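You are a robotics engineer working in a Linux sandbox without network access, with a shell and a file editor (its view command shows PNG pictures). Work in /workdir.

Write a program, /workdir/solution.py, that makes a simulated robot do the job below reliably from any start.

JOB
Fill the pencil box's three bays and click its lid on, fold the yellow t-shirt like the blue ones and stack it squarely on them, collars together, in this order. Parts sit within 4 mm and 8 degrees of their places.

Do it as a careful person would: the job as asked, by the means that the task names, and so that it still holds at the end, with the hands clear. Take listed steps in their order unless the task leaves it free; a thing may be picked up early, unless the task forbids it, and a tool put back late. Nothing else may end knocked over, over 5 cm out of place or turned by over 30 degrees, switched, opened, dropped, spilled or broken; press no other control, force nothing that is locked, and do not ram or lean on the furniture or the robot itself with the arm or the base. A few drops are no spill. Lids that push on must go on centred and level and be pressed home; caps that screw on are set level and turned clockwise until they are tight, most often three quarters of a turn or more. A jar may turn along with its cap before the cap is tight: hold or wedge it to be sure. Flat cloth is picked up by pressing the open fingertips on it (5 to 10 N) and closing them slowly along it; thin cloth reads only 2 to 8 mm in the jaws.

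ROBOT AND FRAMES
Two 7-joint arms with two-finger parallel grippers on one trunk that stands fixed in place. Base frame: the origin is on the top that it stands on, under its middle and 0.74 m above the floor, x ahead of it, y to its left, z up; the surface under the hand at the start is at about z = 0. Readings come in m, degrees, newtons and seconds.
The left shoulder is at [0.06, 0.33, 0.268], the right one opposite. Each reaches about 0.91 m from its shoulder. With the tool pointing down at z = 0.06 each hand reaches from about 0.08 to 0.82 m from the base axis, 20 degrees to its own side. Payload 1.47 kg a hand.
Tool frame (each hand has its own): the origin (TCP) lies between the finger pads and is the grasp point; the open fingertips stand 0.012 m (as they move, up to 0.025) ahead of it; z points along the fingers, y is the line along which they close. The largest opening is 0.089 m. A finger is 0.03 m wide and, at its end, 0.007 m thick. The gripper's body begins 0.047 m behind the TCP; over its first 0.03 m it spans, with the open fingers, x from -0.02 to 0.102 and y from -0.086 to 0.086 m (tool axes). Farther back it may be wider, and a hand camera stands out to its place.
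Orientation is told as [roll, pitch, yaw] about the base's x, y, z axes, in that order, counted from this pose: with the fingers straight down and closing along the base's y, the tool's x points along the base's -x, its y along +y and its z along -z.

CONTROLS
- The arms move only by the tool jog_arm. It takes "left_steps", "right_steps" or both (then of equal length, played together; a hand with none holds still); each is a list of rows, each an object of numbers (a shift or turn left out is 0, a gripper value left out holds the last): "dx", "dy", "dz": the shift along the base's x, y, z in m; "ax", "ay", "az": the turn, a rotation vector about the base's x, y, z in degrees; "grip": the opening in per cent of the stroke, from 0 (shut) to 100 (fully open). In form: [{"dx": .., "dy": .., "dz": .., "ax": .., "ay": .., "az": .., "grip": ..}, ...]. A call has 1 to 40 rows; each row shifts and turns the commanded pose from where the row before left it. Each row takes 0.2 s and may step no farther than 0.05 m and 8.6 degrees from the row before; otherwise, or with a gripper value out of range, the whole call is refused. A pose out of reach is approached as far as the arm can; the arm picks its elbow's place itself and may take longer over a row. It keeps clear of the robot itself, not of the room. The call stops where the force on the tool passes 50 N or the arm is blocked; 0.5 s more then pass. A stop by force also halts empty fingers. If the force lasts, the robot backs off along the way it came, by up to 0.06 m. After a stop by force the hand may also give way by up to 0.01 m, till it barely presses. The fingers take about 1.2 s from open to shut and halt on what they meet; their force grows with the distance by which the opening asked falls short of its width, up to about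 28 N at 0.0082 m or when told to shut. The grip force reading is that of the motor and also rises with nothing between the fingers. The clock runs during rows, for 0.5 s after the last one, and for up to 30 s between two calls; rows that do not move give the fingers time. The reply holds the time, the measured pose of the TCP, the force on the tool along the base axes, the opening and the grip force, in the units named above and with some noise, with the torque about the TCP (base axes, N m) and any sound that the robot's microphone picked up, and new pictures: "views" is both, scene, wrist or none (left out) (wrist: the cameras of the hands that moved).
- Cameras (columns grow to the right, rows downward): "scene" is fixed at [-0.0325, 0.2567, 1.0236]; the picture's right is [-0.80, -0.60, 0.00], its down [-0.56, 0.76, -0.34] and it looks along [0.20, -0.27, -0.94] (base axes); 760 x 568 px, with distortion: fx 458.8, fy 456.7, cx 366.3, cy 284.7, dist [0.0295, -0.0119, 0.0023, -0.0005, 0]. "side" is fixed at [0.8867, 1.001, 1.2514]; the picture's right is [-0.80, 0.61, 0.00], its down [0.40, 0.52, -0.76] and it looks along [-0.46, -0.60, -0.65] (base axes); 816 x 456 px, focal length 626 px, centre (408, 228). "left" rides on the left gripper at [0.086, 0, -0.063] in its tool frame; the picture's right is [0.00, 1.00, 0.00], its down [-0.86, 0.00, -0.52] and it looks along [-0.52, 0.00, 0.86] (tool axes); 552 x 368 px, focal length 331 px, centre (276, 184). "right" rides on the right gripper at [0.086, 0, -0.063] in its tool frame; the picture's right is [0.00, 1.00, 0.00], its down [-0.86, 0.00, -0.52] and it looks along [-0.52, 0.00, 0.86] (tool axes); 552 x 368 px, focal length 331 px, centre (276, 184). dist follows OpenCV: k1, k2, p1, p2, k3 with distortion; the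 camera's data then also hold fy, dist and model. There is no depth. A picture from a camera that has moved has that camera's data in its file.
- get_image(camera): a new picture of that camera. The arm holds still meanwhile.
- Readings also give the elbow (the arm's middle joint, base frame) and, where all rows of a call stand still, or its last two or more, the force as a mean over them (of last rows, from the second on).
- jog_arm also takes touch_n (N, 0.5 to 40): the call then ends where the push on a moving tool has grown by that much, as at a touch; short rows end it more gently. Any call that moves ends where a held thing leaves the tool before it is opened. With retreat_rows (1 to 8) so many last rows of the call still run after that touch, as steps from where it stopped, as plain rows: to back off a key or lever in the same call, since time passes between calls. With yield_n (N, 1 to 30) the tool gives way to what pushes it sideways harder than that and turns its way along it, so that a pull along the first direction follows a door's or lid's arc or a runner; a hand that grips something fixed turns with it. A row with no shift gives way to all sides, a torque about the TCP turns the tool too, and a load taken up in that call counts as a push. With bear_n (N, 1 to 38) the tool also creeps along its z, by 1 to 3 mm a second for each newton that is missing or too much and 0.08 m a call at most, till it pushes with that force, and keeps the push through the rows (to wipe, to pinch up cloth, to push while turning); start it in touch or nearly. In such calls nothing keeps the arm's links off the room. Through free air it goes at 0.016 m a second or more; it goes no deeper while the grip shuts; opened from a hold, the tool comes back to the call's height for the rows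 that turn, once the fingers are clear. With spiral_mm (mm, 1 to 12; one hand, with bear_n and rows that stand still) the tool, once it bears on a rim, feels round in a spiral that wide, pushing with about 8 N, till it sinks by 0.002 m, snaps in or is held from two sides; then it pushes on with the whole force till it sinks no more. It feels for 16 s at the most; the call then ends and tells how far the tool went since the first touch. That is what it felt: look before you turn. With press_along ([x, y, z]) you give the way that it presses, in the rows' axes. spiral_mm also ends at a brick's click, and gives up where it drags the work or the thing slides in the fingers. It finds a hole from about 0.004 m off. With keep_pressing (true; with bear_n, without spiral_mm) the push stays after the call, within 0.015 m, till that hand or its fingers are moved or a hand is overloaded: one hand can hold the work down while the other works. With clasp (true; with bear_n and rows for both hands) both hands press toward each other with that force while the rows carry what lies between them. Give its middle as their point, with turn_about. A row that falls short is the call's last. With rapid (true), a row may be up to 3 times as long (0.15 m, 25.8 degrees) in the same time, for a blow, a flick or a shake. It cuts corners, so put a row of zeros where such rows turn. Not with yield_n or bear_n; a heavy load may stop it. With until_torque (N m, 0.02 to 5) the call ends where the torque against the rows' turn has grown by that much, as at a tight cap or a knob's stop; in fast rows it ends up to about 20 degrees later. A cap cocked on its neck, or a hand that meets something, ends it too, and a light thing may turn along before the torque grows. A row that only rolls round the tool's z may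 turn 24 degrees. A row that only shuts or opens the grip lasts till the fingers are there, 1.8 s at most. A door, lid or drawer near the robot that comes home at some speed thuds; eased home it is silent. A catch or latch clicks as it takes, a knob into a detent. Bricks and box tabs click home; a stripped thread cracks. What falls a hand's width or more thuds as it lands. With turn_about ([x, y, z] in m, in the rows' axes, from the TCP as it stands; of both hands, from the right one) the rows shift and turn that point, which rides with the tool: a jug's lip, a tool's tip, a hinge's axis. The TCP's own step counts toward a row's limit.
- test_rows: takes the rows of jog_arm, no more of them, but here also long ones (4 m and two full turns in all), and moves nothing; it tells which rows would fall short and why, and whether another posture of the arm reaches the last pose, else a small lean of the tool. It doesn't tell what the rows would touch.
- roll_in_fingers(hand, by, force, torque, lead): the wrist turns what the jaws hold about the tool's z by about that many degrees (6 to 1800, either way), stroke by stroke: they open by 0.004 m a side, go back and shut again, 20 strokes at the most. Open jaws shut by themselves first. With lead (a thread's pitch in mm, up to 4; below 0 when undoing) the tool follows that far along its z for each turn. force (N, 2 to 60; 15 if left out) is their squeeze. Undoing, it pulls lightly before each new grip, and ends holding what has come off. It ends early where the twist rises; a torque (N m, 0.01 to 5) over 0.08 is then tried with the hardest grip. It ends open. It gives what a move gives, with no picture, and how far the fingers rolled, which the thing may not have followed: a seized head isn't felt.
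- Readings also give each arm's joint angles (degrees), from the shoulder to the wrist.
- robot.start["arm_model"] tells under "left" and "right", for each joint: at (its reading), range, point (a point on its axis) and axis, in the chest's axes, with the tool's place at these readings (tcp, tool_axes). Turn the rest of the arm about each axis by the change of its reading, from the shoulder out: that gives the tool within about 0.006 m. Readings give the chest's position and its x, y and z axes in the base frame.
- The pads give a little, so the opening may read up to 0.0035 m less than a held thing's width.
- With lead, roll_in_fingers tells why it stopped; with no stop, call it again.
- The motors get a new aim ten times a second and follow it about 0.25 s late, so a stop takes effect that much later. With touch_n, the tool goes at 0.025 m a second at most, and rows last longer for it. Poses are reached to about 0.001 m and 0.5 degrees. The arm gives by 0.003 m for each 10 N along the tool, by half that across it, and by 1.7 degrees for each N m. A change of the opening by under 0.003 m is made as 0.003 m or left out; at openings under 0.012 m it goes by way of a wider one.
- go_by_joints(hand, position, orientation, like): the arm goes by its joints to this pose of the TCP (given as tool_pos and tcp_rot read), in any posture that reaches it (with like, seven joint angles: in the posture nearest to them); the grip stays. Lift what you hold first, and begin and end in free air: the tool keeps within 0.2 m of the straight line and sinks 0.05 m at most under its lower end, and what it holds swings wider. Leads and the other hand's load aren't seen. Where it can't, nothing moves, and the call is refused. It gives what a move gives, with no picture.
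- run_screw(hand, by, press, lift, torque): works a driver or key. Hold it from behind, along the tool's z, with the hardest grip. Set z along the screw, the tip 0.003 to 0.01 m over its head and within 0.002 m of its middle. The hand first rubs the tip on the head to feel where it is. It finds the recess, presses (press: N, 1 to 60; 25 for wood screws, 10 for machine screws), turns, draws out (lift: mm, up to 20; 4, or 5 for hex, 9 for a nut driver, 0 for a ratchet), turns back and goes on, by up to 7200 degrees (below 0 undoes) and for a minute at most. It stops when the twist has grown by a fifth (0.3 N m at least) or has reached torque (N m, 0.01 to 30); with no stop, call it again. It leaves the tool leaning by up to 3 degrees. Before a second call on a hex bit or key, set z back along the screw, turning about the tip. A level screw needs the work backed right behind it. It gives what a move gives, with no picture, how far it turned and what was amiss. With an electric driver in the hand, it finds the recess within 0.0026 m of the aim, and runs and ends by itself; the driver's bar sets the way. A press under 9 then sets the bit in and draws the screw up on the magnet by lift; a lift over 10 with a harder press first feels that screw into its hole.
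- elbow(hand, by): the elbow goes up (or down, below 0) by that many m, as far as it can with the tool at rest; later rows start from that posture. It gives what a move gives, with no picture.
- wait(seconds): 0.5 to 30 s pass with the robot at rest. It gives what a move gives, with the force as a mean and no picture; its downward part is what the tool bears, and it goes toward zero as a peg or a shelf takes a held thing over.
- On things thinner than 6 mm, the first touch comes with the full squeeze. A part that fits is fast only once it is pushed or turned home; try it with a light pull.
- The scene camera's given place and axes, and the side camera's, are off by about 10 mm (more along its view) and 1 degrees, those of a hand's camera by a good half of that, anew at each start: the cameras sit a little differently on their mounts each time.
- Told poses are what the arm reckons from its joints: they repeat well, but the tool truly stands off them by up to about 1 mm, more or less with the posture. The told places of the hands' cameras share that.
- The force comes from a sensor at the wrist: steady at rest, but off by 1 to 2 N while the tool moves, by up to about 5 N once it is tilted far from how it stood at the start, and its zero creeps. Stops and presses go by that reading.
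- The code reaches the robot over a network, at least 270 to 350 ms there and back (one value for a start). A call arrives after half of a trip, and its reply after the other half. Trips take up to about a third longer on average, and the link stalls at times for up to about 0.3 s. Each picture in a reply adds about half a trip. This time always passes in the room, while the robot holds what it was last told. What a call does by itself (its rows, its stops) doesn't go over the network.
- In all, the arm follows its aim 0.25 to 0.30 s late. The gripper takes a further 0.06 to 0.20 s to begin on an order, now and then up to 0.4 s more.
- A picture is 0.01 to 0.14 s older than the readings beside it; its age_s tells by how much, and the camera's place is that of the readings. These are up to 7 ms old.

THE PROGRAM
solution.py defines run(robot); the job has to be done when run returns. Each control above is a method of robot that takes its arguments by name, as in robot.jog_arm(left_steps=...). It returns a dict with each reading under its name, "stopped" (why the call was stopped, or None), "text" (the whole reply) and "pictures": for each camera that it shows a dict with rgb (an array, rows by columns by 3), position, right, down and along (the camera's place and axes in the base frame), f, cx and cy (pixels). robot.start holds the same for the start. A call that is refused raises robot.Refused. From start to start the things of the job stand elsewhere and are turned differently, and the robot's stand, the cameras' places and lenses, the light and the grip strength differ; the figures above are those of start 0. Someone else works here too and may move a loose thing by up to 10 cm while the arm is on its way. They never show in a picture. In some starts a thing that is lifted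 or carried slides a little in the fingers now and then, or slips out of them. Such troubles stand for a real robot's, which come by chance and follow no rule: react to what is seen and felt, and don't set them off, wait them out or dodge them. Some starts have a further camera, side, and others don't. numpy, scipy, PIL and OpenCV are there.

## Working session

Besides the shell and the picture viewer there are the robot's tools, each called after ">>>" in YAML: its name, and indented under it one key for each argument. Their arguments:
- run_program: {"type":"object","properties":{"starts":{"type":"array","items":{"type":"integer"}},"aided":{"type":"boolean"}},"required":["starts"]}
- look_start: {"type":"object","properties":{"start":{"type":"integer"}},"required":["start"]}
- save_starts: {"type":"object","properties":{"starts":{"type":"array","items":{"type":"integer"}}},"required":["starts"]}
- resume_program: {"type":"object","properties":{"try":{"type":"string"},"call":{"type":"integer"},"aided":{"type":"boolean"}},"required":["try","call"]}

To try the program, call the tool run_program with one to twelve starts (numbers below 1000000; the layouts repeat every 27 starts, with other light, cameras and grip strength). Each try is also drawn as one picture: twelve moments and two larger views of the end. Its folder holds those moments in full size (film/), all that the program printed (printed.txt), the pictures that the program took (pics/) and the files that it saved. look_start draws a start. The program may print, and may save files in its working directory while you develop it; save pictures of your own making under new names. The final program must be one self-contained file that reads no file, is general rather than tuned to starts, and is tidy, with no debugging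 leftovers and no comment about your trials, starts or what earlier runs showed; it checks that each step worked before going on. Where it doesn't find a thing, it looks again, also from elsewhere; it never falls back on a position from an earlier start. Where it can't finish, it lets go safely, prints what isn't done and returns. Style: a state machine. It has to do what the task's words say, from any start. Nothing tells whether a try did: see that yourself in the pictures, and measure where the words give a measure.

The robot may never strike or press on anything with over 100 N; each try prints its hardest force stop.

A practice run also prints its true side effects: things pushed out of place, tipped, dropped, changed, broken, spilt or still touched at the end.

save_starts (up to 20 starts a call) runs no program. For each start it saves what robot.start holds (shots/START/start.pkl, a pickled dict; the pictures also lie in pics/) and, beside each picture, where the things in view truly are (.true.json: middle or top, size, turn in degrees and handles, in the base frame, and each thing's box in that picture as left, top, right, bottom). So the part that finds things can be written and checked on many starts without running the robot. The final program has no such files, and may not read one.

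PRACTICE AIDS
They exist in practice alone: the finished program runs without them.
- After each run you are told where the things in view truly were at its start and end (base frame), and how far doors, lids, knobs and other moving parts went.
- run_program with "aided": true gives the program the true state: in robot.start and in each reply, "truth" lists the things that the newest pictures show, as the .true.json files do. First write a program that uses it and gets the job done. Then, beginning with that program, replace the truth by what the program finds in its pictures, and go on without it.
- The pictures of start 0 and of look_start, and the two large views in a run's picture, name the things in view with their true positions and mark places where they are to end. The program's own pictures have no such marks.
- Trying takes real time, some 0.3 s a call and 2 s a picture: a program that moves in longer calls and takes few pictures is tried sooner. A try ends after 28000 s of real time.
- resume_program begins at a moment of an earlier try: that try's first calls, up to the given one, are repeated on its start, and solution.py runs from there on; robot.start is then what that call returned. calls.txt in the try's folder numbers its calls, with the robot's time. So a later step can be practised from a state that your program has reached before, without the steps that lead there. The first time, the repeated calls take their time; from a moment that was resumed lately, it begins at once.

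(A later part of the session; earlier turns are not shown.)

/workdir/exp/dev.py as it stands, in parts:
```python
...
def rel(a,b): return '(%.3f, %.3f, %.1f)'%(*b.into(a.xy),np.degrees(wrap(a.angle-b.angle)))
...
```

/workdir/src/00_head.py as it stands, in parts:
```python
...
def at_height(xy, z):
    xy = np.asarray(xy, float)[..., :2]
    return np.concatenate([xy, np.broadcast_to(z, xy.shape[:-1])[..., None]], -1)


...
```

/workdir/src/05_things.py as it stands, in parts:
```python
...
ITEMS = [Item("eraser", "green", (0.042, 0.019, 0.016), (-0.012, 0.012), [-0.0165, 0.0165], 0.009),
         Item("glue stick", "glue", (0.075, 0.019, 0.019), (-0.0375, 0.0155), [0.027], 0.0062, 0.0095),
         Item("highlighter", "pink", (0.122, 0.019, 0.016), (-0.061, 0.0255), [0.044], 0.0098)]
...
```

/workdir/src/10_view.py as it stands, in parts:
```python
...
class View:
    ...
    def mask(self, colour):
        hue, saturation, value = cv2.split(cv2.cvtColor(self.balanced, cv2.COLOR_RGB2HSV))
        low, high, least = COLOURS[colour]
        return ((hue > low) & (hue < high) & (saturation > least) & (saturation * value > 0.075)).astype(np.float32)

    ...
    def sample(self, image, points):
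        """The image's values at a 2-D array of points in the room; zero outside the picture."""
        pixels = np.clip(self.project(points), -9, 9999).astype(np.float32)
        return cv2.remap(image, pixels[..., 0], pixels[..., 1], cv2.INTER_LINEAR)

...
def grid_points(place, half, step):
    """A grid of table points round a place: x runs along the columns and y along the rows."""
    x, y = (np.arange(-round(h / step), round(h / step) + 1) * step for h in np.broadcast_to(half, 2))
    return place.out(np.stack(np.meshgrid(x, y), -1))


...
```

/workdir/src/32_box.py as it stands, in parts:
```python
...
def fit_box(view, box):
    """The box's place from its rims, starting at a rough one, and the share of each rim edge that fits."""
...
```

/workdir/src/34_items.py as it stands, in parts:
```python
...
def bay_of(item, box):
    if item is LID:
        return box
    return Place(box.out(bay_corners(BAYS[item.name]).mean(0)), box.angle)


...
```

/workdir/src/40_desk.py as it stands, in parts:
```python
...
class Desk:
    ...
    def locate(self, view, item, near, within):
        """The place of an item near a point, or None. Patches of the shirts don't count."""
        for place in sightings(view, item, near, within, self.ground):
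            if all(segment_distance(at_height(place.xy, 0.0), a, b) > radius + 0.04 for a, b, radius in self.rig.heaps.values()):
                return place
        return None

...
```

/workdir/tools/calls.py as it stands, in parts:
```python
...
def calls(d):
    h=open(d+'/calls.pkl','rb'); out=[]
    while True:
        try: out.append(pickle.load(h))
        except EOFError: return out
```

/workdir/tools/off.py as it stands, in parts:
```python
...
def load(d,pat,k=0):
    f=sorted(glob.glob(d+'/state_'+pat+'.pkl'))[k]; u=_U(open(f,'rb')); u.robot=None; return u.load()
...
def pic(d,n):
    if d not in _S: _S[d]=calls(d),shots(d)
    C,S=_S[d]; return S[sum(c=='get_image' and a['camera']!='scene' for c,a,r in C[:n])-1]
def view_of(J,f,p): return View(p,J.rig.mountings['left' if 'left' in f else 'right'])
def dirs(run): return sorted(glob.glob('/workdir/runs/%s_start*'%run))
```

```bash
cd /workdir && cat src/50_shape.py src/55_folds.py src/60_laundry.py
```

```text
# ---------------------------------------------------------------- seeing the shirts

# Half of the yellow shirt lying flat: x runs from the middle of the hem to the collar, y to the side.
HEM, ARMPIT, CUFF_LOW, CUFF, SHOULDER, COLLAR, NAPE = HALF_SHIRT = np.array(
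    [(0, 0.157), (0.255, 0.157), (0.243, 0.198), (0.322, 0.254), (0.392, 0.135), (0.437, 0.052), (0.424, 0)])
SHIRT = np.vstack([HALF_SHIRT * [1, -1], HALF_SHIRT[-2::-1]])
SIDES = np.array([1, -1])
PILE_SIZE, PILE_HEIGHT = np.array([0.229, 0.189]), 0.048


class Shape:
    """The outline of the yellow shirt on a level plane, as one picture shows it."""
    STEP = 0.0015

    def __init__(self, view, near, z):
        grid = grid_points(Place(near, 0), 0.45, self.STEP)
        mask = (view.sample(view.mask("shirt"), at_height(grid, z)) > 0.5).astype(np.uint8)
        mask = cv2.morphologyEx(cv2.morphologyEx(mask, cv2.MORPH_OPEN, disc(2)), cv2.MORPH_CLOSE, disc(3))
        outlines = cv2.findContours(mask, cv2.RETR_EXTERNAL, cv2.CHAIN_APPROX_NONE)[0]
        outline = max(outlines, key=cv2.contourArea, default=None)
        if outline is None or cv2.contourArea(outline) * self.STEP ** 2 < 0.012:
            raise Setback("the yellow shirt is not in view")
        self.view, self.origin = view, grid[0, 0]
        self.mask = cv2.drawContours(0 * mask, [outline], 0, 1, -1)
        self.points = grid[self.mask > 0]
        self.edge = self.origin + outline[:, 0] * self.STEP
        self.middle, self.area = self.points.mean(0), len(self.points) * self.STEP ** 2
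        self.whole = (picture_margin(view.project(at_height(self.edge, z)), 18) < 2).mean() < 0.02

    def covers(self, points):
        cells = np.clip(np.round((points - self.origin) / self.STEP).astype(int), 0, len(self.mask) - 1)
        return self.mask[cells[..., 1], cells[..., 0]] > 0

    def tip(self, frame, direction, near=(0, 0), within=np.inf):
        """The farthest point of the outline along a direction, among those near a point; all in a frame."""
        edge = frame.into(self.edge)
        return edge[np.argmax(edge @ direction - 100 * np.maximum(np.linalg.norm(edge - near, axis=1) - within, 0))]

    def flanks(self, frame, first, last):
        """Where the outline runs on the left and on the right of the frame's axis, between two distances along it."""
        x, y = frame.into(self.edge).T
        return np.percentile(np.r_[y[(x > first) & (x < last)], 0.0], [75, 25])

    def collar(self, frame):
        return np.array([self.tip(frame, (1, 0.1 * side), COLLAR * (1, side), 0.05) for side in SIDES])

    def hem_corner(self, frame, side):
        """Where to take hold of a corner of the hem."""
        return self.tip(frame, (-1, side)) + (0.014, -side * 0.015)

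    def cuff_corner(self, frame, side):
        """Where to take hold of a sleeve."""
        cuff, cloth = self.tip(frame, (0.25, side), CUFF * (1, side), 0.13), frame.into(self.points)
        return cuff + unit(cloth[np.linalg.norm(cloth - cuff, axis=1) < 0.03].mean(0) - cuff) * 0.019

    def shoulder_corner(self, frame, side):
        """Where to take hold of a shoulder once the sides are folded in."""
        return self.tip(frame, (1, side * 1.4)) - (0.012, side * 0.014)

    def body(self, frame):
        """The frame of the spread shirt, from its sides and hem, starting at a rough one."""
        left, right = (frame.out(self.tip(frame, (-1, side * 0.6))) for side in SIDES)
        frame = Place((left + right) / 2, angle_of(left - right) - np.pi / 2)
        for _ in range(2):
            x, y = frame.into(self.edge).T
            sides = [(x > 0.04) & (x < 0.2) & (np.abs(side * y - HEM[1]) < 0.04) for side in SIDES]
            hem = (np.abs(x) < 0.06) & (np.abs(y) < 0.11)
            if min(part.sum() for part in (*sides, hem)) < 40:
                break
            slope, offset = np.mean([np.polyfit(x[side], y[side], 1) for side in sides], 0)
            frame = Place(frame.out((np.median(x[hem]), offset)), frame.angle + np.arctan(slope))
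        return frame

    def is_spread(self, frame):
        """Whether the shirt's lower half lies open."""
        filled = self.covers(grid_points(Place(frame.out((0.11, 0)), frame.angle), (0.08, 0.12), 0.01)).mean()
        return filled > 0.93 and abs(np.ptp(self.flanks(frame, 0.03, 0.13)) - 2 * HEM[1]) < 0.04

    def is_flat(self, frame):
        """Whether the collar and both shoulders lie out too."""
        return self.collar(frame)[:, 0].min() > 0.412 and self.covers(frame.out([(0.388, 0.1), (0.388, -0.1)])).all()

    def aligned(self, frame):
        """The frame from the middle of the hem to that of the collar, starting at a rough one; sides may be folded in."""
        flanks = self.flanks(frame, 0.03, 0.13)
        unfolded = flanks * SIDES > 0.13
        offset = (flanks - SIDES * 0.155)[unfolded].mean() if unfolded.any() else flanks.mean()
        x, y = frame.into(self.edge).T
        hem = frame.out((np.percentile(x[np.abs(y - offset) < 0.06], 22), offset))
        return Place(hem, angle_of(frame.out(self.collar(frame).mean(0)) - hem))

    def packet(self, frame):
        """The frame at the middle of the folded shirt, headed toward the collar as a rough one is, and its size."""
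        angle = frame.angle + wrap(rectangle(self.points)[0].angle - frame.angle, np.pi / 2)
        frame, size = extents(self.points, angle)
        x, y = frame.into(self.edge).T
        flanks = [(np.abs(x / size[0] + 0.07) < 0.32) & (y * side > 0) for side in SIDES]
        spine = (np.abs(y / size[1]) < 0.36) & (x < 0)
        slopes = [np.polyfit(x[part], y[part], 1)[0] for part in flanks] + [-np.polyfit(y[spine], x[spine], 1)[0]]
        frame, size = extents(self.points, angle + np.clip(np.mean(slopes), -0.2, 0.2))
        return Place(frame.out((0, frame.into(self.middle)[1])), frame.angle), size

    def corners(self, radius=0.022):
        """The outline's sharp points, each as a place that is headed into the cloth."""
        rim = heading(np.radians(np.arange(0, 360, 4))).T
        inside = np.mean([self.covers(self.edge[:, None] + rim * radius * f) for f in (0.5, 0.75, 1)], 0)
        share = ndimage.gaussian_filter1d(inside.mean(1), 1, mode="wrap")
        sharp = (share == ndimage.minimum_filter1d(share, 21, mode="wrap")) & (share < 0.38)
        return [Place(point, angle_of(weights @ rim)) for point, weights in zip(self.edge[sharp], inside[sharp])]


def blue_cloth(view, near):
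    """The points of the biggest blue patch at the height of the pile's top; none if there is only a speck."""
    patches = view.blobs("blue", PILE_HEIGHT - 0.006, near, 0.33, 0.0015, 0.02)
    return patches[0] if patches and len(patches[0]) > 1500 else None


def pile_place(points):
    """The pile of blue shirts, headed toward its collars: the end whose corners slope away. None if it doesn't show whole."""
    place, size = rectangle(points, 0.3)
    if np.abs(size - PILE_SIZE + 0.015).max() > 0.02:
        return None
    x, y = place.into(points).T
    in_corner = (np.abs(x) > size[0] / 2 - 0.025) & (np.abs(y) > size[1] / 2 - 0.03)
    return Place(place.xy, place.angle + np.pi * (x[in_corner].sum() > 0))


# ---------------------------------------------------------------- the strokes that fold a shirt
# The fingers open before the last waypoint of each, so that the cloth runs out of them and lies down flat.

# Ways up for the hem, as (distance past the fold in the shirt's top, height). The low one leaves the sleeves lying.
LOW_LIFT = [(-0.2, 0.14), (-0.05, 0.24), (0.03, 0.25), (-0.02, 0.305)]
HIGH_LIFT = [(-0.29, 0.15), (-0.13, 0.3), (0.01, 0.39), (-0.09, 0.325)]
SQUARE_ENOUGH = 0.018
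BITE = 0.026  # how much of the folded edge the fingers take
CLIMB, TOW_LEAN = [(0.13, 0.1), (0.04, 0.07)], 0.5


def spreading(cuff, side, bed):
    """Lift a cuff's corner till the shirt hangs free, then lay the shirt down on the bed, hem first."""
    inward = bed.angle - side * np.pi / 2
    turn, start = wrap(inward - cuff.angle), cuff.out((0.019, 0))
    track = [(bed.out((x, side * y)), z, turn, UPRIGHT) for x, y, z in
             ((0.04, 0.217, 0.41), (0.075, 0.232, 0.32), (0.21, 0.232, 0.17), (0.345, 0.232, 0.014), (0.345, 0.24, 0.02))]
    return Stroke(start, cuff.angle + np.pi / 2, [((2 * start + track[0][0]) / 3, 0.28, turn / 2, UPRIGHT)] + track, 0.5, hover=0.12)


def hem_lift(frame, corners, fold, bed, way):
    """Hang the shirt up by its hem, so that its top falls flat, and lay it back on the bed."""
    half = np.linalg.norm(corners[0] - corners[1]) / 2
    strokes = []
    for (x, y), side in zip(corners, SIDES):
        up = [(frame.out((fold + dx, y)), z) for dx, z in way]
        down = [(bed.out((to, side * (half + out))), z) for to, out, z in
                ((0.21, 0, 0.26), (0.11, 0, 0.15), (0.045, 0, 0.06), (0.018, 0, 0.012), (0, 0.015, 0.014))]
        strokes.append(Stroke(frame.out((x, y)), frame.angle + side * 0.7, [(*point, 0.0, UPRIGHT) for point in up + down], 0.35))
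    return strokes


def arch(frame, start, end, rise, lean, last_height, trail):
    """Waypoints that swing a point of the cloth over a fold line; the fingers come to point back at the fold."""
    start, end = frame.out([start, end])
    half, back = np.linalg.norm(start - end) / 2, unit(start - end)
    return [(start + (end - start) * f, 0.012 + (last_height - 0.012) * f + half * rise * h, 0.0, back * lean * f)
            for f, h in ((0.2, 0.65), (0.5, 1.0), (0.8, 0.6), (1.0, 0.0))] + [(end - back * trail, last_height + 0.002, 0.0, back * lean)]


def side_fold(frame, point, trail):
    """Fold a point of the shirt's side over the crease, which runs a little inward toward the hem."""
    side = np.sign(point[1])
    crease = Place((0, side * 0.088), side * 0.035)
    end = crease.out(crease.into(point) * (1, -1))
    return Stroke(frame.out(point), frame.angle + side * 0.1, arch(frame, point, end, 0.75, 0.8, 0.014 + 0.022 * point[0], trail),
                  0.25 + point[0])


def half_fold(frame, point, line):
    """Take a shoulder over a line to the hem, and so much farther that the fold is drawn tight and the sleeves stay inside."""
    (x, y), drag = point, 0.085
    way = arch(frame, (x + drag, y), (2 * line - x + drag, y), 0.65, 0.6, 0.024, 0.035)
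    way[0] = frame.out((x + 0.015, y)), 0.17, 0.0, UPRIGHT
    return Stroke(frame.out(point), frame.angle + np.pi / 2, way, lean=heading(frame.angle - np.pi / 2) * 0.35 * np.sign(y))


def towing(frame, length, pile, gate):
    """Draw the folded shirt by its folded edge up onto the pile, from the collars' end; if there is a gate, through that."""
    turn, ahead, back = wrap(pile.angle - frame.angle), heading(frame.angle) * 0.3, heading(pile.angle) * TOW_LEAN
    start = frame.out((BITE - SCOOP - length / 2, 0))
    way = [(start, 0.055, 0.0, ahead)]
    if gate:
        turn += 0.1
        way += [(gate.out((0.02, 0)), 0.1, 0.0, ahead), ((gate.out((-0.1, 0)) + pile.out((0.17, 0))) / 2, 0.12, turn / 2, ahead),
                (pile.out((0.1, 0)), 0.11, turn, back), (pile.out((0.02, 0)), 0.08, turn, back)]
    else:
        turn += 0.035
        way += [(pile.out((x, 0)), z, turn, back) for x, z in CLIMB]
    way += [(pile.out((x - length / 2, 0)), PILE_HEIGHT + z, turn, back) for x, z in ((0.021, 0.018), (-0.004, 0.022))]
    return Stroke(start, frame.angle + np.pi / 2, way, 0.0)


def tugging(frame, size, pile):
    """Draw the folded shirt square on the pile, by the point of its rim that has farthest to go outward."""
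    rim, normals = outline_points(SQUARE * (size / 2 - 0.022), 0.045)
    ways = frame.into(pile.out(rim)) - rim
    usable = (normals[:, 0] < 0.5) & (np.abs(pile.into(frame.out(rim))) < PILE_SIZE / 2 - 0.015).all(1)
    k = np.argmax((ways * normals).sum(1) + np.linalg.norm(ways, axis=1) / 2 + usable)
    turn, height = wrap(pile.angle - frame.angle), PILE_HEIGHT + 0.018
    way = [(pile.out(rim[k] + normals[k] * out), height, turn, UPRIGHT) for out in (0.006, 0.022)]
    return Stroke(frame.out(rim[k]), frame.angle + angle_of(normals[k]) + np.pi / 2, way, 0.2, height=PILE_HEIGHT + 0.004)


# ---------------------------------------------------------------- folding and stacking the yellow shirt

class Laundry:
    """Knows where the yellow shirt and the pile lie, and works on the shirt.

    The shirt is folded on the bed: a stretch of the bench that both hands reach. Where the robot stands between the bed
    and the pile, the folded shirt passes through a gate between the mast and an arm's column."""

    def __init__(self, rig, bench, heap):
        self.rig, self.bench, self.middle = rig, bench, heap
        mast, column = bench.into((0, 0))[0], rig.arms["right"].shoulder[:2]
        self.gate = Place(column * 0.43, angle_of(column) + np.pi / 2) if mast > BENCH[1, 0] / 2 else None
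        away, back, angle = (-0.51, 0.55, -15) if self.gate else (0.585, 0.535, 188)
        self.frame = self.bed = Place(bench.out((mast + away, back)), bench.angle + np.radians(angle))
        self.pile = self.size = None

    # looking

    def see(self, outline, distance, z=0.004):
        """The shirt's shape, expected within an outline; looked for from other places if it doesn't show whole."""
        shape, points = None, at_height(outline, z)
        for slant in SLANTS:
            try:
                shape = Shape(look(self.rig, points, distance, slant=slant), points.mean(0), z)
                self.middle = shape.middle
                if shape.whole:
                    break
            except Setback:
                self.middle = find_heap(self.rig.picture("scene"), self.middle)
            points, distance = points + at_height(self.middle, z) - points.mean(0), min(distance + 0.08, 0.56)
        if not shape:
            raise Setback("the yellow shirt is nowhere to be seen")
        return shape

    def see_spread(self):
        return self.see(self.frame.out(SHIRT * 1.04 - (0.01, 0)), 0.53)

    def see_packet(self, ground):
        """Look at the folded shirt. Its frame is now at its middle, headed toward the collar."""
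        shape = self.see(ring(self.frame.xy, 0.165), 0.36, ground + 0.012)
        self.frame, self.size = shape.packet(self.frame)
        return shape

    def set_pile(self, pile):
        self.pile = pile
        self.rig.heaps["pile"] = (*at_height(pile.out([(-0.06, 0), (0.06, 0)]), -0.1), 0.17)

    def look_at_pile(self, near):
        """Whether the pile shows whole near a point."""
        for slant in SLANTS[:1] + SLANTS:
            points = blue_cloth(look(self.rig, ring(near, 0.17, PILE_HEIGHT), 0.36, slant=slant), near)
            if points is None:
                break
            if pile := pile_place(points):
                self.set_pile(pile)
                return True
            near = points.mean(0)
        return False

    def find_pile(self):
        """Look where the scene camera shows blue cloth, and then along the bench."""
        hints = [points.mean(0) for points in self.rig.picture("scene").blobs("blue", PILE_HEIGHT, step=0.004) if len(points) > 1200]
        for near in hints + list(self.bench.out(list(product((1.0, 0.6, 0.2), (0.2, 0.55))))):
            try:
                if self.look_at_pile(near):
                    return
            except Refusal:
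                continue
        raise Setback("the blue shirts are nowhere to be seen")

    # handling

    def work(self, strokes, halts=()):
        action = Action(self.rig, strokes).approach()
        action.pinch(0.027)
        action.carry(0.027, halts=halts)

    def fetch(self):
        """Drag the heap to the middle of the bed, turned so that each hand has one of its ends. False if it is there already."""
        shape = self.see(ring(self.middle, 0.16), 0.38, 0.02)
        via, goal, turn = ((0.21, -0.02), (0.33, 0.09), 0.0) if self.gate else ((0.282, 0.133), (0.26, 0), -0.87)
        via, goal = self.bed.out([via, goal])
        self.rig.heaps["shirt"] = heap_capsule(shape.middle)
        if np.linalg.norm(shape.middle - goal) < 0.07:
            return False
        left = min(np.linalg.norm(shape.middle - goal) / np.linalg.norm(via - goal), 1)
        way = [(goal + (via - goal) * left, 0.03, 0.0, UPRIGHT), (goal, 0.03, turn * left, UPRIGHT)]
        action = Action(self.rig, [Stroke(shape.middle, self.bench.angle + 0.35, way, 1.5, height=0.03, hover=0.11)]).approach()
        action.descend(0.06, (0.02, 0.0))
        action.shut([grip_row(0.0)])
        action.carry(0.06, step=0.03, trailing=0)
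        self.middle, self.rig.heaps["shirt"] = goal, heap_capsule(goal)
        return True

    def spread(self):
        """Open the heap out by the two corners that lie farthest apart: the cuffs."""
        corners = self.see(ring(self.middle, 0.16), 0.38).corners()
        if len(corners) < 2:
            raise Setback("the heap shows no corners to take it by")
        ends = max(product(corners, repeat=2), key=lambda pair: np.linalg.norm(pair[0].xy - pair[1].xy))
        ends = sorted(ends, key=lambda end: -self.bed.into(end.xy)[1])
        self.work([spreading(end, side, self.bed) for end, side in zip(ends, SIDES)])
        self.rig.heaps.pop("shirt", None)
        self.frame = self.bed

    def lift_by_hem(self, shape, high):
        frame = self.frame
        fold = min(shape.tip(frame, (1, 0), (0.3, 0), 0.07)[0], frame.into(self.bed.out((0.39, 0)))[0])
        corners = [shape.hem_corner(frame, side) for side in SIDES]
        self.work(hem_lift(frame, corners, fold, self.bed, HIGH_LIFT if high else LOW_LIFT), () if high else (1, 2, 3, 4))
        self.frame = self.bed

    def fold_side(self):
        """Fold in what stands out at one side. False if both sides are in."""
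        shape = self.see_spread()
        self.frame = frame = shape.aligned(self.frame)
        for side in SIDES:
            corners = (shape.hem_corner(frame, side), 0.006), (shape.cuff_corner(frame, side), 0.035)
            if strokes := [side_fold(frame, point, trail) for point, trail in corners if point[1] * side > 0.1 + 0.05 * point[0]]:
                self.work(strokes)
                return True
        return False

    def fold_half(self):
        shape = self.see(self.frame.out(list(product((-0.02, 0.45), (-0.12, 0.12)))), 0.45, 0.008)
        self.frame = frame = shape.aligned(self.frame)
        line = shape.collar(frame)[:, 0].mean() - 0.245
        self.work([half_fold(frame, shape.shoulder_corner(frame, side), line) for side in SIDES])
        self.frame = Place(frame.out((line - 0.035, 0)), frame.angle + np.pi)

    def line_up(self):
        """Slide the folded shirt to where the way onto the pile begins. False if it is there already."""
        lane, distance = (self.gate, 0.24) if self.gate else (self.pile, 0.3)
        goal = Place(lane.out((distance, 0)), lane.angle)
        turn = wrap(goal.angle - self.frame.angle)
        if abs(turn) < 0.1 and np.linalg.norm(goal.xy - self.frame.xy) < 0.018:
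            return False
        way = [(goal.out((-0.03, 0)), 0.01, turn, None)]
        action = Action(self.rig, [Stroke(self.frame.out((-0.03, 0)), self.frame.angle, way, 0.8, height=0.01)]).approach()
        action.descend(WIDE_OPEN, (0.02, 0.003, -0.008))
        action.slide(4)
        self.frame = goal
        return True

    def stack(self):
        action = Action(self.rig, [towing(self.frame, self.size[0], self.pile, self.gate)]).approach()
        action.scoop(heading(self.frame.angle))
        action.carry(0.04, step=0.035)
        self.frame = self.pile

    def misfit(self):
        """Look at the shirt on the pile. Gives how far its corners are from lying square and centred, at the most."""
        points = blue_cloth(self.see_packet(PILE_HEIGHT).view, self.pile.xy)
        if points is not None:
            bounds = np.percentile(self.pile.into(points), [1, 99], axis=0)
            self.set_pile(Place(self.pile.out((bounds - np.clip(bounds, -PILE_SIZE / 2, PILE_SIZE / 2)).sum(0)), self.pile.angle))
        corners = SQUARE * self.size / 2
        return np.abs(self.pile.into(self.frame.out(corners)) - corners).max()

    def reaches_pile(self):
        return (np.abs(self.pile.into(self.frame.out((0.03 - self.size[0] / 2, 0)))) < PILE_SIZE / 2 + (0.0, 0.02)).all()

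    def tug(self):
        action = Action(self.rig, [tugging(self.frame, self.size, self.pile)]).approach()
        action.pinch(0.045, 5)
        action.carry(0.04, step=0.025)
        self.frame = self.pile
```

```bash
cd /workdir && cat src/32_box.py src/34_items.py; cat tools/mock2.py tools/lg.sh tools/sub.py
```

```text
# ---------------------------------------------------------------- the pencil box, and the hand cameras' true mounting

# The outline of the right open finger as the hand camera sees it, in the tool frame.
FINGER = np.array([(0.0147, 0.051, 0.012), (0.0147, 0.045, 0.012), (-0.015, 0.045, 0.012), (-0.015, 0.045, -0.015)])
MOUNTING_SPREAD = np.array([0.007] * 3 + [0.005] * 3)


def bay_corners(bay):
    x0, y0, x1, y1 = bay
    return np.array([(x0, y0), (x1, y0), (x1, y1), (x0, y1)])


def box_edges(view, box):
    """The inner edges of the rims as pairs of pixels, each with its darker side on its left."""
    corners = view.project(at_height(box.out([bay_corners(bay) for bay in BAYS.values()]), RIM_HEIGHT))
    return np.stack([corners, np.roll(corners, -1, 1)], 2).reshape(-1, 2, 2)


def finger_edges(mounting):
    camera = dict(zip(("right", "down", "along"), CAMERA_AXES.T), position=CAMERA_PLACE, f=330.8, cx=276, cy=184, rgb=None)
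    corners = View(camera, mounting).project([FINGER, FINGER[::-1] * [1, -1, 1]])
    return np.stack([corners[:, :-1], corners[:, 1:]], 2).reshape(-1, 2, 2)


def edge_normals(edges):
    along = edges[:, 1] - edges[:, 0]
    return along @ [[0, 1], [-1, 0]] / np.linalg.norm(along, axis=1, keepdims=True)


def trace(view, edges, reach):
    """Where the picture steps from dark to bright within reach of the edges: edge numbers and pixels."""
    counts = (np.linalg.norm(edges[:, 1] - edges[:, 0], axis=1) / 3).astype(int) + 1
    which = np.repeat(np.arange(len(edges)), counts)
    share = np.concatenate([np.linspace(0.15, 0.85, count) for count in counts])[:, None]
    starts, normals = edges[which, 0] * (1 - share) + edges[which, 1] * share, edge_normals(edges)[which]
    offsets = np.arange(-reach - 2, reach + 2.01, 0.125)
    pixels = starts[:, None] + normals[:, None] * offsets[:, None]
    values = ndimage.map_coordinates(view.gray, [pixels[..., 1], pixels[..., 0]], order=1, cval=np.nan)
    slope = np.nan_to_num(ndimage.gaussian_filter1d(values, 5, axis=1, order=1))[:, 16:-16]
    peak = slope.argmax(1)
    found = (slope.max(1) > 0.002) & (peak > 0) & (peak < slope.shape[1] - 1)
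    return which[found], pixels[found, peak[found] + 16]


def off_edges(edges, which, pixels):
    return ((pixels - edges[which, 0]) * edge_normals(edges)[which]).sum(1)


def trace_box(view, box, reach):
    which, pixels = trace(view, box_edges(view, box), reach)
    seen = picture_margin(pixels) > -10
    return which[seen], pixels[seen]


def fit_box(view, box):
    """The box's place from its rims, starting at a rough one, and the share of each rim edge that fits."""
    for reach in (4, 2.5, 2):
        traced = trace_box(view, box, reach)
        if len(traced[0]) < 30:
            return box, np.zeros(12)
        fit = optimize.least_squares(lambda p: off_edges(box_edges(view, Place(p, p[2])), *traced), [*box.xy, box.angle],
                                     loss="cauchy", f_scale=0.6, x_scale=[0.001, 0.001, 0.01])
        box = Place(fit.x, fit.x[2])
    edges = box_edges(view, box)
    wanted = np.linalg.norm(edges[:, 1] - edges[:, 0], axis=1) / 3 + 0.5
    return box, np.bincount(traced[0][np.abs(fit.fun) < 1.3], minlength=12) / wanted


def find_box(view, near, within):
    """The pencil box, found by the pattern of its bright rims; None if it doesn't show."""
    step = 0.0015
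    points = grid_points(Place(near, 0), within + 0.08, step)
    gray = view.sample(view.gray, at_height(points, RIM_HEIGHT))
    gray = cv2.GaussianBlur(np.log(np.where(gray > 0, gray, 1) + 0.1), (0, 0), 0.7)
    lines = np.minimum(cv2.morphologyEx(gray, cv2.MORPH_TOPHAT, disc(3)), 0.3)
    patch = grid_points(Place((0, 0), 0), 0.08, step)
    inner = (slice(len(patch) // 2, -(len(patch) // 2)),) * 2
    spread = np.sqrt(cv2.blur(lines ** 2, patch.shape[:2]) - cv2.blur(lines, patch.shape[:2]) ** 2 + 1e-4)[inner]
    found = []
    for angle in np.radians(np.arange(0, 180, 3)):
        local = Place((0, 0), angle).into(patch)
        rims = (np.abs(local) < BOX_HALF).all(-1)
        for bay in BAYS.values():
            rims &= ~((local > bay[:2]) & (local < bay[2:])).all(-1)
        rims = cv2.GaussianBlur(rims.astype(np.float32), (0, 0), 0.9)
        match = cv2.matchTemplate(lines, (rims - rims.mean()) / rims.std() / rims.size, cv2.TM_CCORR) / spread
        found.append((match.max(), Place(points[inner].reshape(-1, 2)[match.argmax()], angle)))
    score, box = max(found, key=lambda entry: entry[0])
    box, shares = max((fit_box(view, Place(box.xy, box.angle + turn)) for turn in (0, np.pi)), key=lambda f: f[1].sum())
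    return box if score > 0.3 and np.median(shares) > 0.6 else None


def fit_fingers(views):
    """The mounting of a hand camera as far as its view of the open fingers tells it, and the fingers' traced edges."""
    mounting = np.zeros(6)
    for reach in (45, 20, 8, 3):
        traced = [np.concatenate(part) for part in zip(*(trace(view, finger_edges(mounting), reach) for view in views))]
        mounting = optimize.least_squares(lambda m: np.r_[off_edges(finger_edges(m), *traced), 8 * m / MOUNTING_SPREAD],
                                          mounting, loss="soft_l1", f_scale=reach / 6, x_scale=0.01).x
    return mounting, traced


def find_mounting(views, near):
    """How a hand camera truly sits, so that its fingers and the box near a point fit all its pictures.

    Gives the mounting and the number of pictures that agree with it."""
    mounting, fingers = fit_fingers(views)
    views = [View(view.picture, mounting) for view in views]
    seen = [(view, box) for view in views if (box := find_box(view, near, 0.05))]
    if not seen:
        return mounting, 0
    rims = [(view.picture, trace_box(view, box, 2)) for view, box in seen]

    def rim_misses(p):
        return [off_edges(box_edges(View(picture, p[:6]), Place(p[6:], p[8])), *traced) for picture, traced in rims]

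    def misses(p):
        return np.concatenate([off_edges(finger_edges(p[:6]), *fingers), *rim_misses(p), 3 * p[:6] / MOUNTING_SPREAD])

    fit = optimize.least_squares(misses, np.r_[mounting, seen[0][1].xy, seen[0][1].angle], loss="soft_l1", x_scale=0.01).x
    return fit[:6], sum(np.percentile(np.abs(miss), 80) < 2.5 for miss in rim_misses(fit))


# ---------------------------------------------------------------- finding the school things

def end_contrast(view, item, band, z):
    """How well the item's plain ends stand out from the ground beside them, if its coloured band lies at this place."""
    score = 0.0
    for x in item.ends:
        patches = [grid_points(Place(band.out((x - np.mean(item.band), y)), band.angle), 0.002, 0.001)
                   for y in (0, 0.015, -0.015)]
        end, *sides = (np.log(view.sample(view.balanced, at_height(patch, z)).mean((0, 1)) + 0.05) for patch in patches)
        score += np.linalg.norm(sides - end, axis=1).min()
    return score


def sightings(view, item, near, within, ground):
    """The places near a point at which the picture shows something like the item, biggest first.

    ground gives the height of what the item lies on at a point."""
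    step = 0.0004 if within < 0.15 else 0.0015
    z = ground(near) + item.height * 0.75
    for points in view.blobs(item.colour, z, near, within, step):
        if not 0.4 < len(points) * step ** 2 / np.ptp(item.band) / item.width < 3.2:
            continue
        angle = rectangle(points)[0].angle
        fits = []
        for turn in np.radians([0, 90, 180, 270]):
            seen, size = extents(points, angle + turn)
            place = Place(seen.xy, seen.angle)
            for _ in range(3):
                outline = item.coloured_outline(place, ground(place.xy), view.position)
                expected, expected_size = extents(view.on_plane(view.project(outline), z), place.angle, 0)
                place = Place(place.xy + seen.xy - expected.xy, place.angle)
            misfit = np.abs(size - expected_size).max()
            fits.append((end_contrast(view, item, seen, z) - 25 * misfit, misfit, place))
        _, misfit, place = max(fits, key=lambda fit: fit[0])
        if misfit < 0.004 + 0.012 * view.position[2] + 0.03 * item.length:
            yield place


def box_outline(box):
    return at_height(LID.footprint(box), RIM_HEIGHT)


def bay_of(item, box):
    if item is LID:
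        return box
    return Place(box.out(bay_corners(BAYS[item.name]).mean(0)), box.angle)


def same_place(first, second, distance, degrees):
    return (np.linalg.norm(first.xy - second.xy) < distance
            and abs(wrap(first.angle - second.angle, np.pi)) < np.radians(degrees))
"""Dry run of the cloth chain with drawn shapes."""
import sys,os,time
os.environ['OMP_NUM_THREADS']='1'; os.environ['OPENBLAS_NUM_THREADS']='1'
import numpy as np
sys.path.insert(0,'/workdir/tools')
from mock import Mock
from cam import truth
import cv2
for i in sys.argv[1:]:
    os.environ['START']=i; print('=====',i); t0=time.time()
    G={'__name__':'sol'}; exec(open('/workdir/solution.py').read(),G); Place=G['Place']; L=G['Laundry']; J=G['Job']; T=truth(int(i)%27)
    class V:
        def __init__(s,poly): s.poly=poly
        def mask(s,c): return None
        def blobs(s,*a): return []
        def project(s,p): return p[:,:2]*0+[276,100]
        def sample(s,im,grid):
            o=grid[0,0,:2]; d=grid[0,1,0]-o[0]; m=np.zeros(grid.shape[:2],np.uint8); cv2.fillPoly(m,[((s.poly-o)/d).astype(np.int32)],1); return m
    def see(self,outline,distance,z=0.004):
        G['look'](self.rig,G['at_height'](outline,z),distance); v=job.visits
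        if v['fetch']==1: poly=G['ring'](np.array(T['yellow t-shirt']['centre'][:2]),0.1)[:,:2]
        elif not v['smooth']: poly=Place(self.middle,self.bench.angle+np.radians(0 if self.gate else -50)).out(np.array([(-.16,-.03),(-.09,-.1),(.02,-.11),(.09,0),(.125,.055),(.06,.11),(-.06,.06)])+[.012,.004])
        elif v['square_up']==1: poly=Place(self.frame.out((0.01,0.015)),self.frame.angle-0.15).out([(-.11,-.09),(.11,-.09),(.11,.09),(-.11,.09)])
        elif v['line_up']: poly=self.frame.out([(-.11,-.09),(.11,-.09),(.11,.09),(-.11,.09)])
        else:
            P=G['SHIRT'].copy()
            if v['smooth']==1: P[:,0]=np.minimum(P[:,0],0.3)+0.07
            if v['fold_sides']>1: P[:,1]=np.minimum(P[:,1],0.09)
            if v['fold_sides']>2: P[:,1]=np.maximum(P[:,1],-0.09)
            poly=self.frame.out(P)
        sh=G['Shape'](V(poly),poly.mean(0),z); self.middle=sh.middle; return sh
    L.see=see
    def lap(self,near):
        G['look'](self.rig,G['ring'](near,0.17,0.048),0.36)
        t=T.get('folded t-shirt'); self.set_pile(Place(t['centre'],np.radians(t['yaw']+90)) if t else Place(self.bench.out((0.97,0.19)),self.bench.angle+np.pi/2)); return True
    L.look_at_pile=lap
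    def search(self,names):
        b=[t for n,t in T.items() if 'board' in n and 'shirt' not in n]
        rng=np.random.default_rng(int(i))
        self.board=Place(np.array(b[0]['centre'][:2] if b else self.board.xy)+rng.normal(0,0.004,2),self.board.angle)
    G['Desk'].search=search; J.calibrate=lambda s:'find_pile'
    job=J(Mock(int(i)%27,G)); job.run(); print('cpu',time.time()-t0)
#!/bin/bash
# lg.sh run 'TAG|TAG' starts...
r=$1; t=$2; shift; shift
for s in "$@"; do echo -n "== $s "; grep -E "^($t)" /workdir/runs/${r}_start$s/log.txt | cut -c1-${W:-110} | uniq -c | sed -e 's/^ *1 //' -e 's/^ *//' | tr '\n' ';'; echo; done
import os
def sub(p,a,b):
    p=os.path.join('/workdir/src',p); s=open(p).read(); assert s.count(a)==1,(p,a,s.count(a)); open(p,'w').write(s.replace(a,b))
```

```bash
cd /workdir && cat tools/off.py && python3 - <<'E'
import pickle,glob,re
for d in sorted(glob.glob('runs/02[0-2]_start*')):
    try: f=open(d+'/calls.pkl','rb')
    except: continue
    n=0
    while True:
        try: c,a,r=pickle.load(f)
        except EOFError: break
        n+=1
        t=r.get('text','')
        if 'reach' in t or 'short' in t:
            m=[l for l in t.split('\n') if 'reach' in l or 'short' in l]
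            print(d[5:],n,c,r.get('stopped') and r['stopped'][:30],m[0][:230])
E
```

```text
"""Offline helpers: exec this."""
import sys,os,re,pickle,glob; sys.path.insert(0,'/workdir/tools')
os.environ['START']='0'
from shots import shots,calls,truth,start,tile,plan_view
exec(''.join(open(f).read() for f in sorted(glob.glob('/workdir/src/[0-8]*.py'))+['/workdir/exp/dev.py']))
def load(d,pat,k=0):
    f=sorted(glob.glob(d+'/state_'+pat+'.pkl'))[k]; u=_U(open(f,'rb')); u.robot=None; return u.load()
_S={}
def pic(d,n):
    if d not in _S: _S[d]=calls(d),shots(d)
    C,S=_S[d]; return S[sum(c=='get_image' and a['camera']!='scene' for c,a,r in C[:n])-1]
def view_of(J,f,p): return View(p,J.rig.mountings['left' if 'left' in f else 'right'])
def dirs(run): return sorted(glob.glob('/workdir/runs/%s_start*'%run))
022_start21 57 jog_arm None left hand out of reach, approached as far as the arm can: row 4 (row 4: the arm would meet the other arm; short by 0.024 m and 3.0 degrees)
022_start21 58 jog_arm None left hand out of reach, approached as far as the arm can: row 1 (row 1: the arm would meet the other arm; short by 0.041 m and 2.0 degrees)
```

```bash
cd /workdir && grep -nE "^(STATE|SETBACK)" runs/022_start21/log.txt | head -30; ls runs/022_start21/pics | head -80 | tr '\n' ' '
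```

```text
2:STATE survey 1 call 0 real 0 t 0.0
6:STATE overview 1 call 3 real 6 t 0.0
12:STATE calibrate 1 call 7 real 16 t 6.7
40:STATE fill 1 call 34 real 93 t 59.1
68:STATE fill 2 call 61 real 179 t 118.7
80:SETBACK fill the eraser is no longer where it was
81:STATE fill 3 call 72 real 201 t 134.0
144:STATE fill 4 call 133 real 327 t 230.1
182:STATE fill 5 call 169 real 399 t 289.1
227:STATE fill 6 call 212 real 474 t 352.6
228:STATE check_bays 1 call 212 real 474 t 352.6
236:STATE cover 1 call 218 real 485 t 361.3
261:SETBACK cover the lid did not go into its place
265:STATE check_bays 2 call 245 real 545 t 405.7
276:STATE cover 2 call 254 real 562 t 419.4
311:STATE press 1 call 288 real 631 t 470.9
323:STATE find_pile 1 call 296 real 651 t 485.0
332:STATE fetch 1 call 303 real 670 t 498.1
344:STATE fetch 2 call 313 real 830 t 520.6
348:STATE spread 1 call 316 real 835 t 524.3
366:STATE smooth 1 call 330 real 1067 t 567.2
387:STATE smooth 2 call 347 real 1314 t 611.7
394:STATE fold_sides 1 call 351 real 1323 t 619.1
411:STATE fold_sides 2 call 364 real 1526 t 652.7
429:STATE fold_sides 3 call 378 real 1737 t 691.2
434:STATE fold_half 1 call 382 real 1748 t 698.7
450:SETBACK fold_half the fingers took no cloth
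453:STATE fold_sides 4 call 396 real 1915 t 732.0
458:STATE fold_half 2 call 400 real 1924 t 738.4
488:SETBACK fold_half the fingers took no cloth
000_left.json 000_left.png 000_right.json 000_right.png 000_scene.json 000_scene.png 000_side.json 000_side.png 001_left.json 001_left.png 002_right.json 002_right.png 003_scene.json 003_scene.png 008_right.json 008_right.png 013_left.json 013_left.png 016_left.json 016_left.png 020_left.json 020_left.png 023_left.json 023_left.png 028_right.json 028_right.png 033_right.json 033_right.png 037_right.json 037_right.png 041_right.json 041_right.png 052_left.json 052_left.png 060_left.json 060_left.png 082_right.json 082_right.png 086_right.json 086_right.png 089_right.json 089_right.png 094_right.json 094_right.png 102_left.json 102_left.png 106_left.json 106_left.png 114_left.json 114_left.png 128_left.json 128_left.png 163_left.json 163_left.png 166_left.json 166_left.png 171_left.json 171_left.png 184_left.json 184_left.png 203_left.json 203_left.png 206_left.json 206_left.png 211_left.json 211_left.png 224_left.json 224_left.png 249_left.json 249_left.png 252_left.json 252_left.png 256_left.json 256_left.png 259_left.json 259_left.png 264_left.json 264_left.png 277_left.json 277_left.png 
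```

```bash
cd /workdir && sed -n 40,67p runs/022_start21/log.txt | cut -c1-170; python3 - <<'E'
exec(open('/workdir/tools/off.py').read())
ims=[]
for d in dirs('022'):
    C=calls(d)
    try: J=load(d,'*_cover')
    except IndexError: continue
    n0=int(sorted(glob.glob(d+'/state_*_cover.pkl'))[0].split('state_')[1][:3])
    for n,(c,a,r) in enumerate(C,1):
        if n>n0 and c=='get_image' and a['camera']!='scene' and 0.05<r.get(a['camera']+'_gripper_width',C[n-2][2].get(a['camera']+'_gripper_width'))<0.062:
            f,p=pic(d,n); v=view_of(J,f,p)
            b,sh=fit_box(v,J.desk.box)
            cs=[v.sample(v.mask(it.colour),at_height(grid_points(bay_of(it,J.desk.box),(it.length/2,it.width/2),0.001),0.003+it.height)).mean() for it in ITEMS]
            print(d[-8:],n,'%.1f'%sh.sum(),rel(b,J.desk.box),np.array(cs),[(lambda s:s and rel(s,bay_of(it,J.desk.box)))(J.desk.locate(v,it,bay_of(it,J.desk.box).xy,0.13)) for it in ITEMS])
            ims.append(cv2.resize(p['rgb'],None,fx=.5,fy=.5))
while len(ims)%4: ims.append(0*ims[0])
cv2.imwrite('/workdir/view/a.png',np.vstack([np.hstack(ims[i:i+4]) for i in range(0,len(ims),4)])[...,::-1])
E
```

```text
STATE fill 1 call 34 real 93 t 59.1
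  #35 go_by_joints real 7.8 (107) t=67.8  ('r', [0.4048, -0.0404, 0.3504], [-0.9, 0.2, 0.3], 0.0888)
  #36 go_by_joints real 3.7 (111) t=71.4  ('l', [0.2603, 0.3986, 0.2955], [0.6, -0.3, -0.1], 0.0888)
  #37 go_by_joints real 3.0 (114) t=74.1  ('l', [0.2706, 0.0445, 0.3252], [0.1, 0.0, 0.2], 0.0888)
  #38 go_by_joints real 3.1 (117) t=75.8  ('l', [0.2417, -0.1274, 0.2496], [0.1, -0.4, -0.2], 0.0888)
  #39 go_by_joints real 1.9 (119) t=77.5  ('l', [0.2202, -0.126, 0.0931], [0.4, -0.3, -0.2], 0.0888)
  #40 go_by_joints real 1.8 (121) t=79.0  ('l', [0.2141, -0.2668, 0.1034], [0.4, 0.0, -0.1], 0.0888)
  #41 jog_arm real 1.1 (122) t=80.2  ('l', [0.2143, -0.2665, 0.1036], [0.1, -0.1, -0.5], 0.0888)
  #42 get_image real 2.0 (124) t=None 
  #43 go_by_joints real 2.0 (127) t=82.5  ('r', [0.4051, -0.0405, 0.3499], [-0.5, 0.0, 0.1], 0.0888)
  #44 go_by_joints real 4.9 (132) t=87.3  ('l', [0.2366, -0.2714, 0.161], [0.7, -0.2, 0.0], 0.0888)
  #45 go_by_joints real 2.7 (134) t=89.0  ('l', [0.1893, -0.2338, 0.1047], [0.5, -0.2, -0.2], 0.0888)
  #46 jog_arm real 1.1 (136) t=90.0  ('l', [0.1905, -0.2341, 0.1051], [0.6, -0.3, -0.1], 0.0888)
  #47 jog_arm real 1.1 (137) t=91.2  ('l', [0.1904, -0.234, 0.1062], [0.6, -0.5, -0.3], 0.0888)
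  #48 jog_arm real 1.1 (138) t=92.2  ('l', [0.1892, -0.2348, 0.1051], [0.5, -0.4, -0.5], 0.0888)
  #49 get_image real 1.1 (139) t=None 
  #50 jog_arm real 2.7 (142) t=94.5  ('l', [0.1891, -0.2349, 0.1052], [0.4, 0.1, -0.1], 0.0499)
  #51 jog_arm real 1.7 (143) t=95.8  ('l', [0.1782, -0.2899, 0.0561], [0.6, -0.8, -0.5], 0.0499)
  #52 jog_arm real 1.3 (145) t=96.9  ('l', [0.1779, -0.2899, 0.0564], [0.5, -0.1, -0.3], 0.0499)
  #53 jog_arm real 1.3 (146) t=98.0  ('l', [0.1779, -0.2899, 0.0563], [0.6, -0.3, -0.2], 0.0499)
  #54 jog_arm real 3.8 (150) t=100.7  ('l', [0.1771, -0.2898, 0.0309], [0.7, -0.1, -0.2], 0.0499)
  #55 jog_arm real 3.0 (153) t=102.8  ('l', [0.1776, -0.2899, 0.0315], [0.5, -0.2, 0.0], 0.0401)
  #56 jog_arm real 4.8 (157) t=105.7  ('l', [0.1892, -0.2347, 0.1055], [0.8, -0.2, -0.4], 0.0401)
  #57 jog_arm real 4.2 (162) t=107.4  ('l', [0.2642, -0.1802, 0.1053], [0.5, -0.3, -0.4], 0.0401)
  #58 jog_arm real 2.0 (164) t=108.5  ('l', [0.2654, -0.179, 0.1051], [0.4, -0.2, -0.5], 0.0401)
  #59 jog_arm real 9.0 (173) t=114.0  ('l', [0.2649, -0.1788, 0.0591], [0.4, -0.1, -0.6], 0.0401)
  #60 jog_arm real 3.4 (176) t=115.8  ('l', [0.2648, -0.1785, 0.0599], [0.5, -0.5, 0.0], 0.048)
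  #61 jog_arm real 3.0 (179) t=118.7  ('l', [0.3754, -0.0589, 0.1048], [0.6, -0.4, -0.1], 0.048)Traceback (most recent call last):
  File "<stdin>", line 10, in <module>
ValueError: too many values to unpack (expected 2)
```

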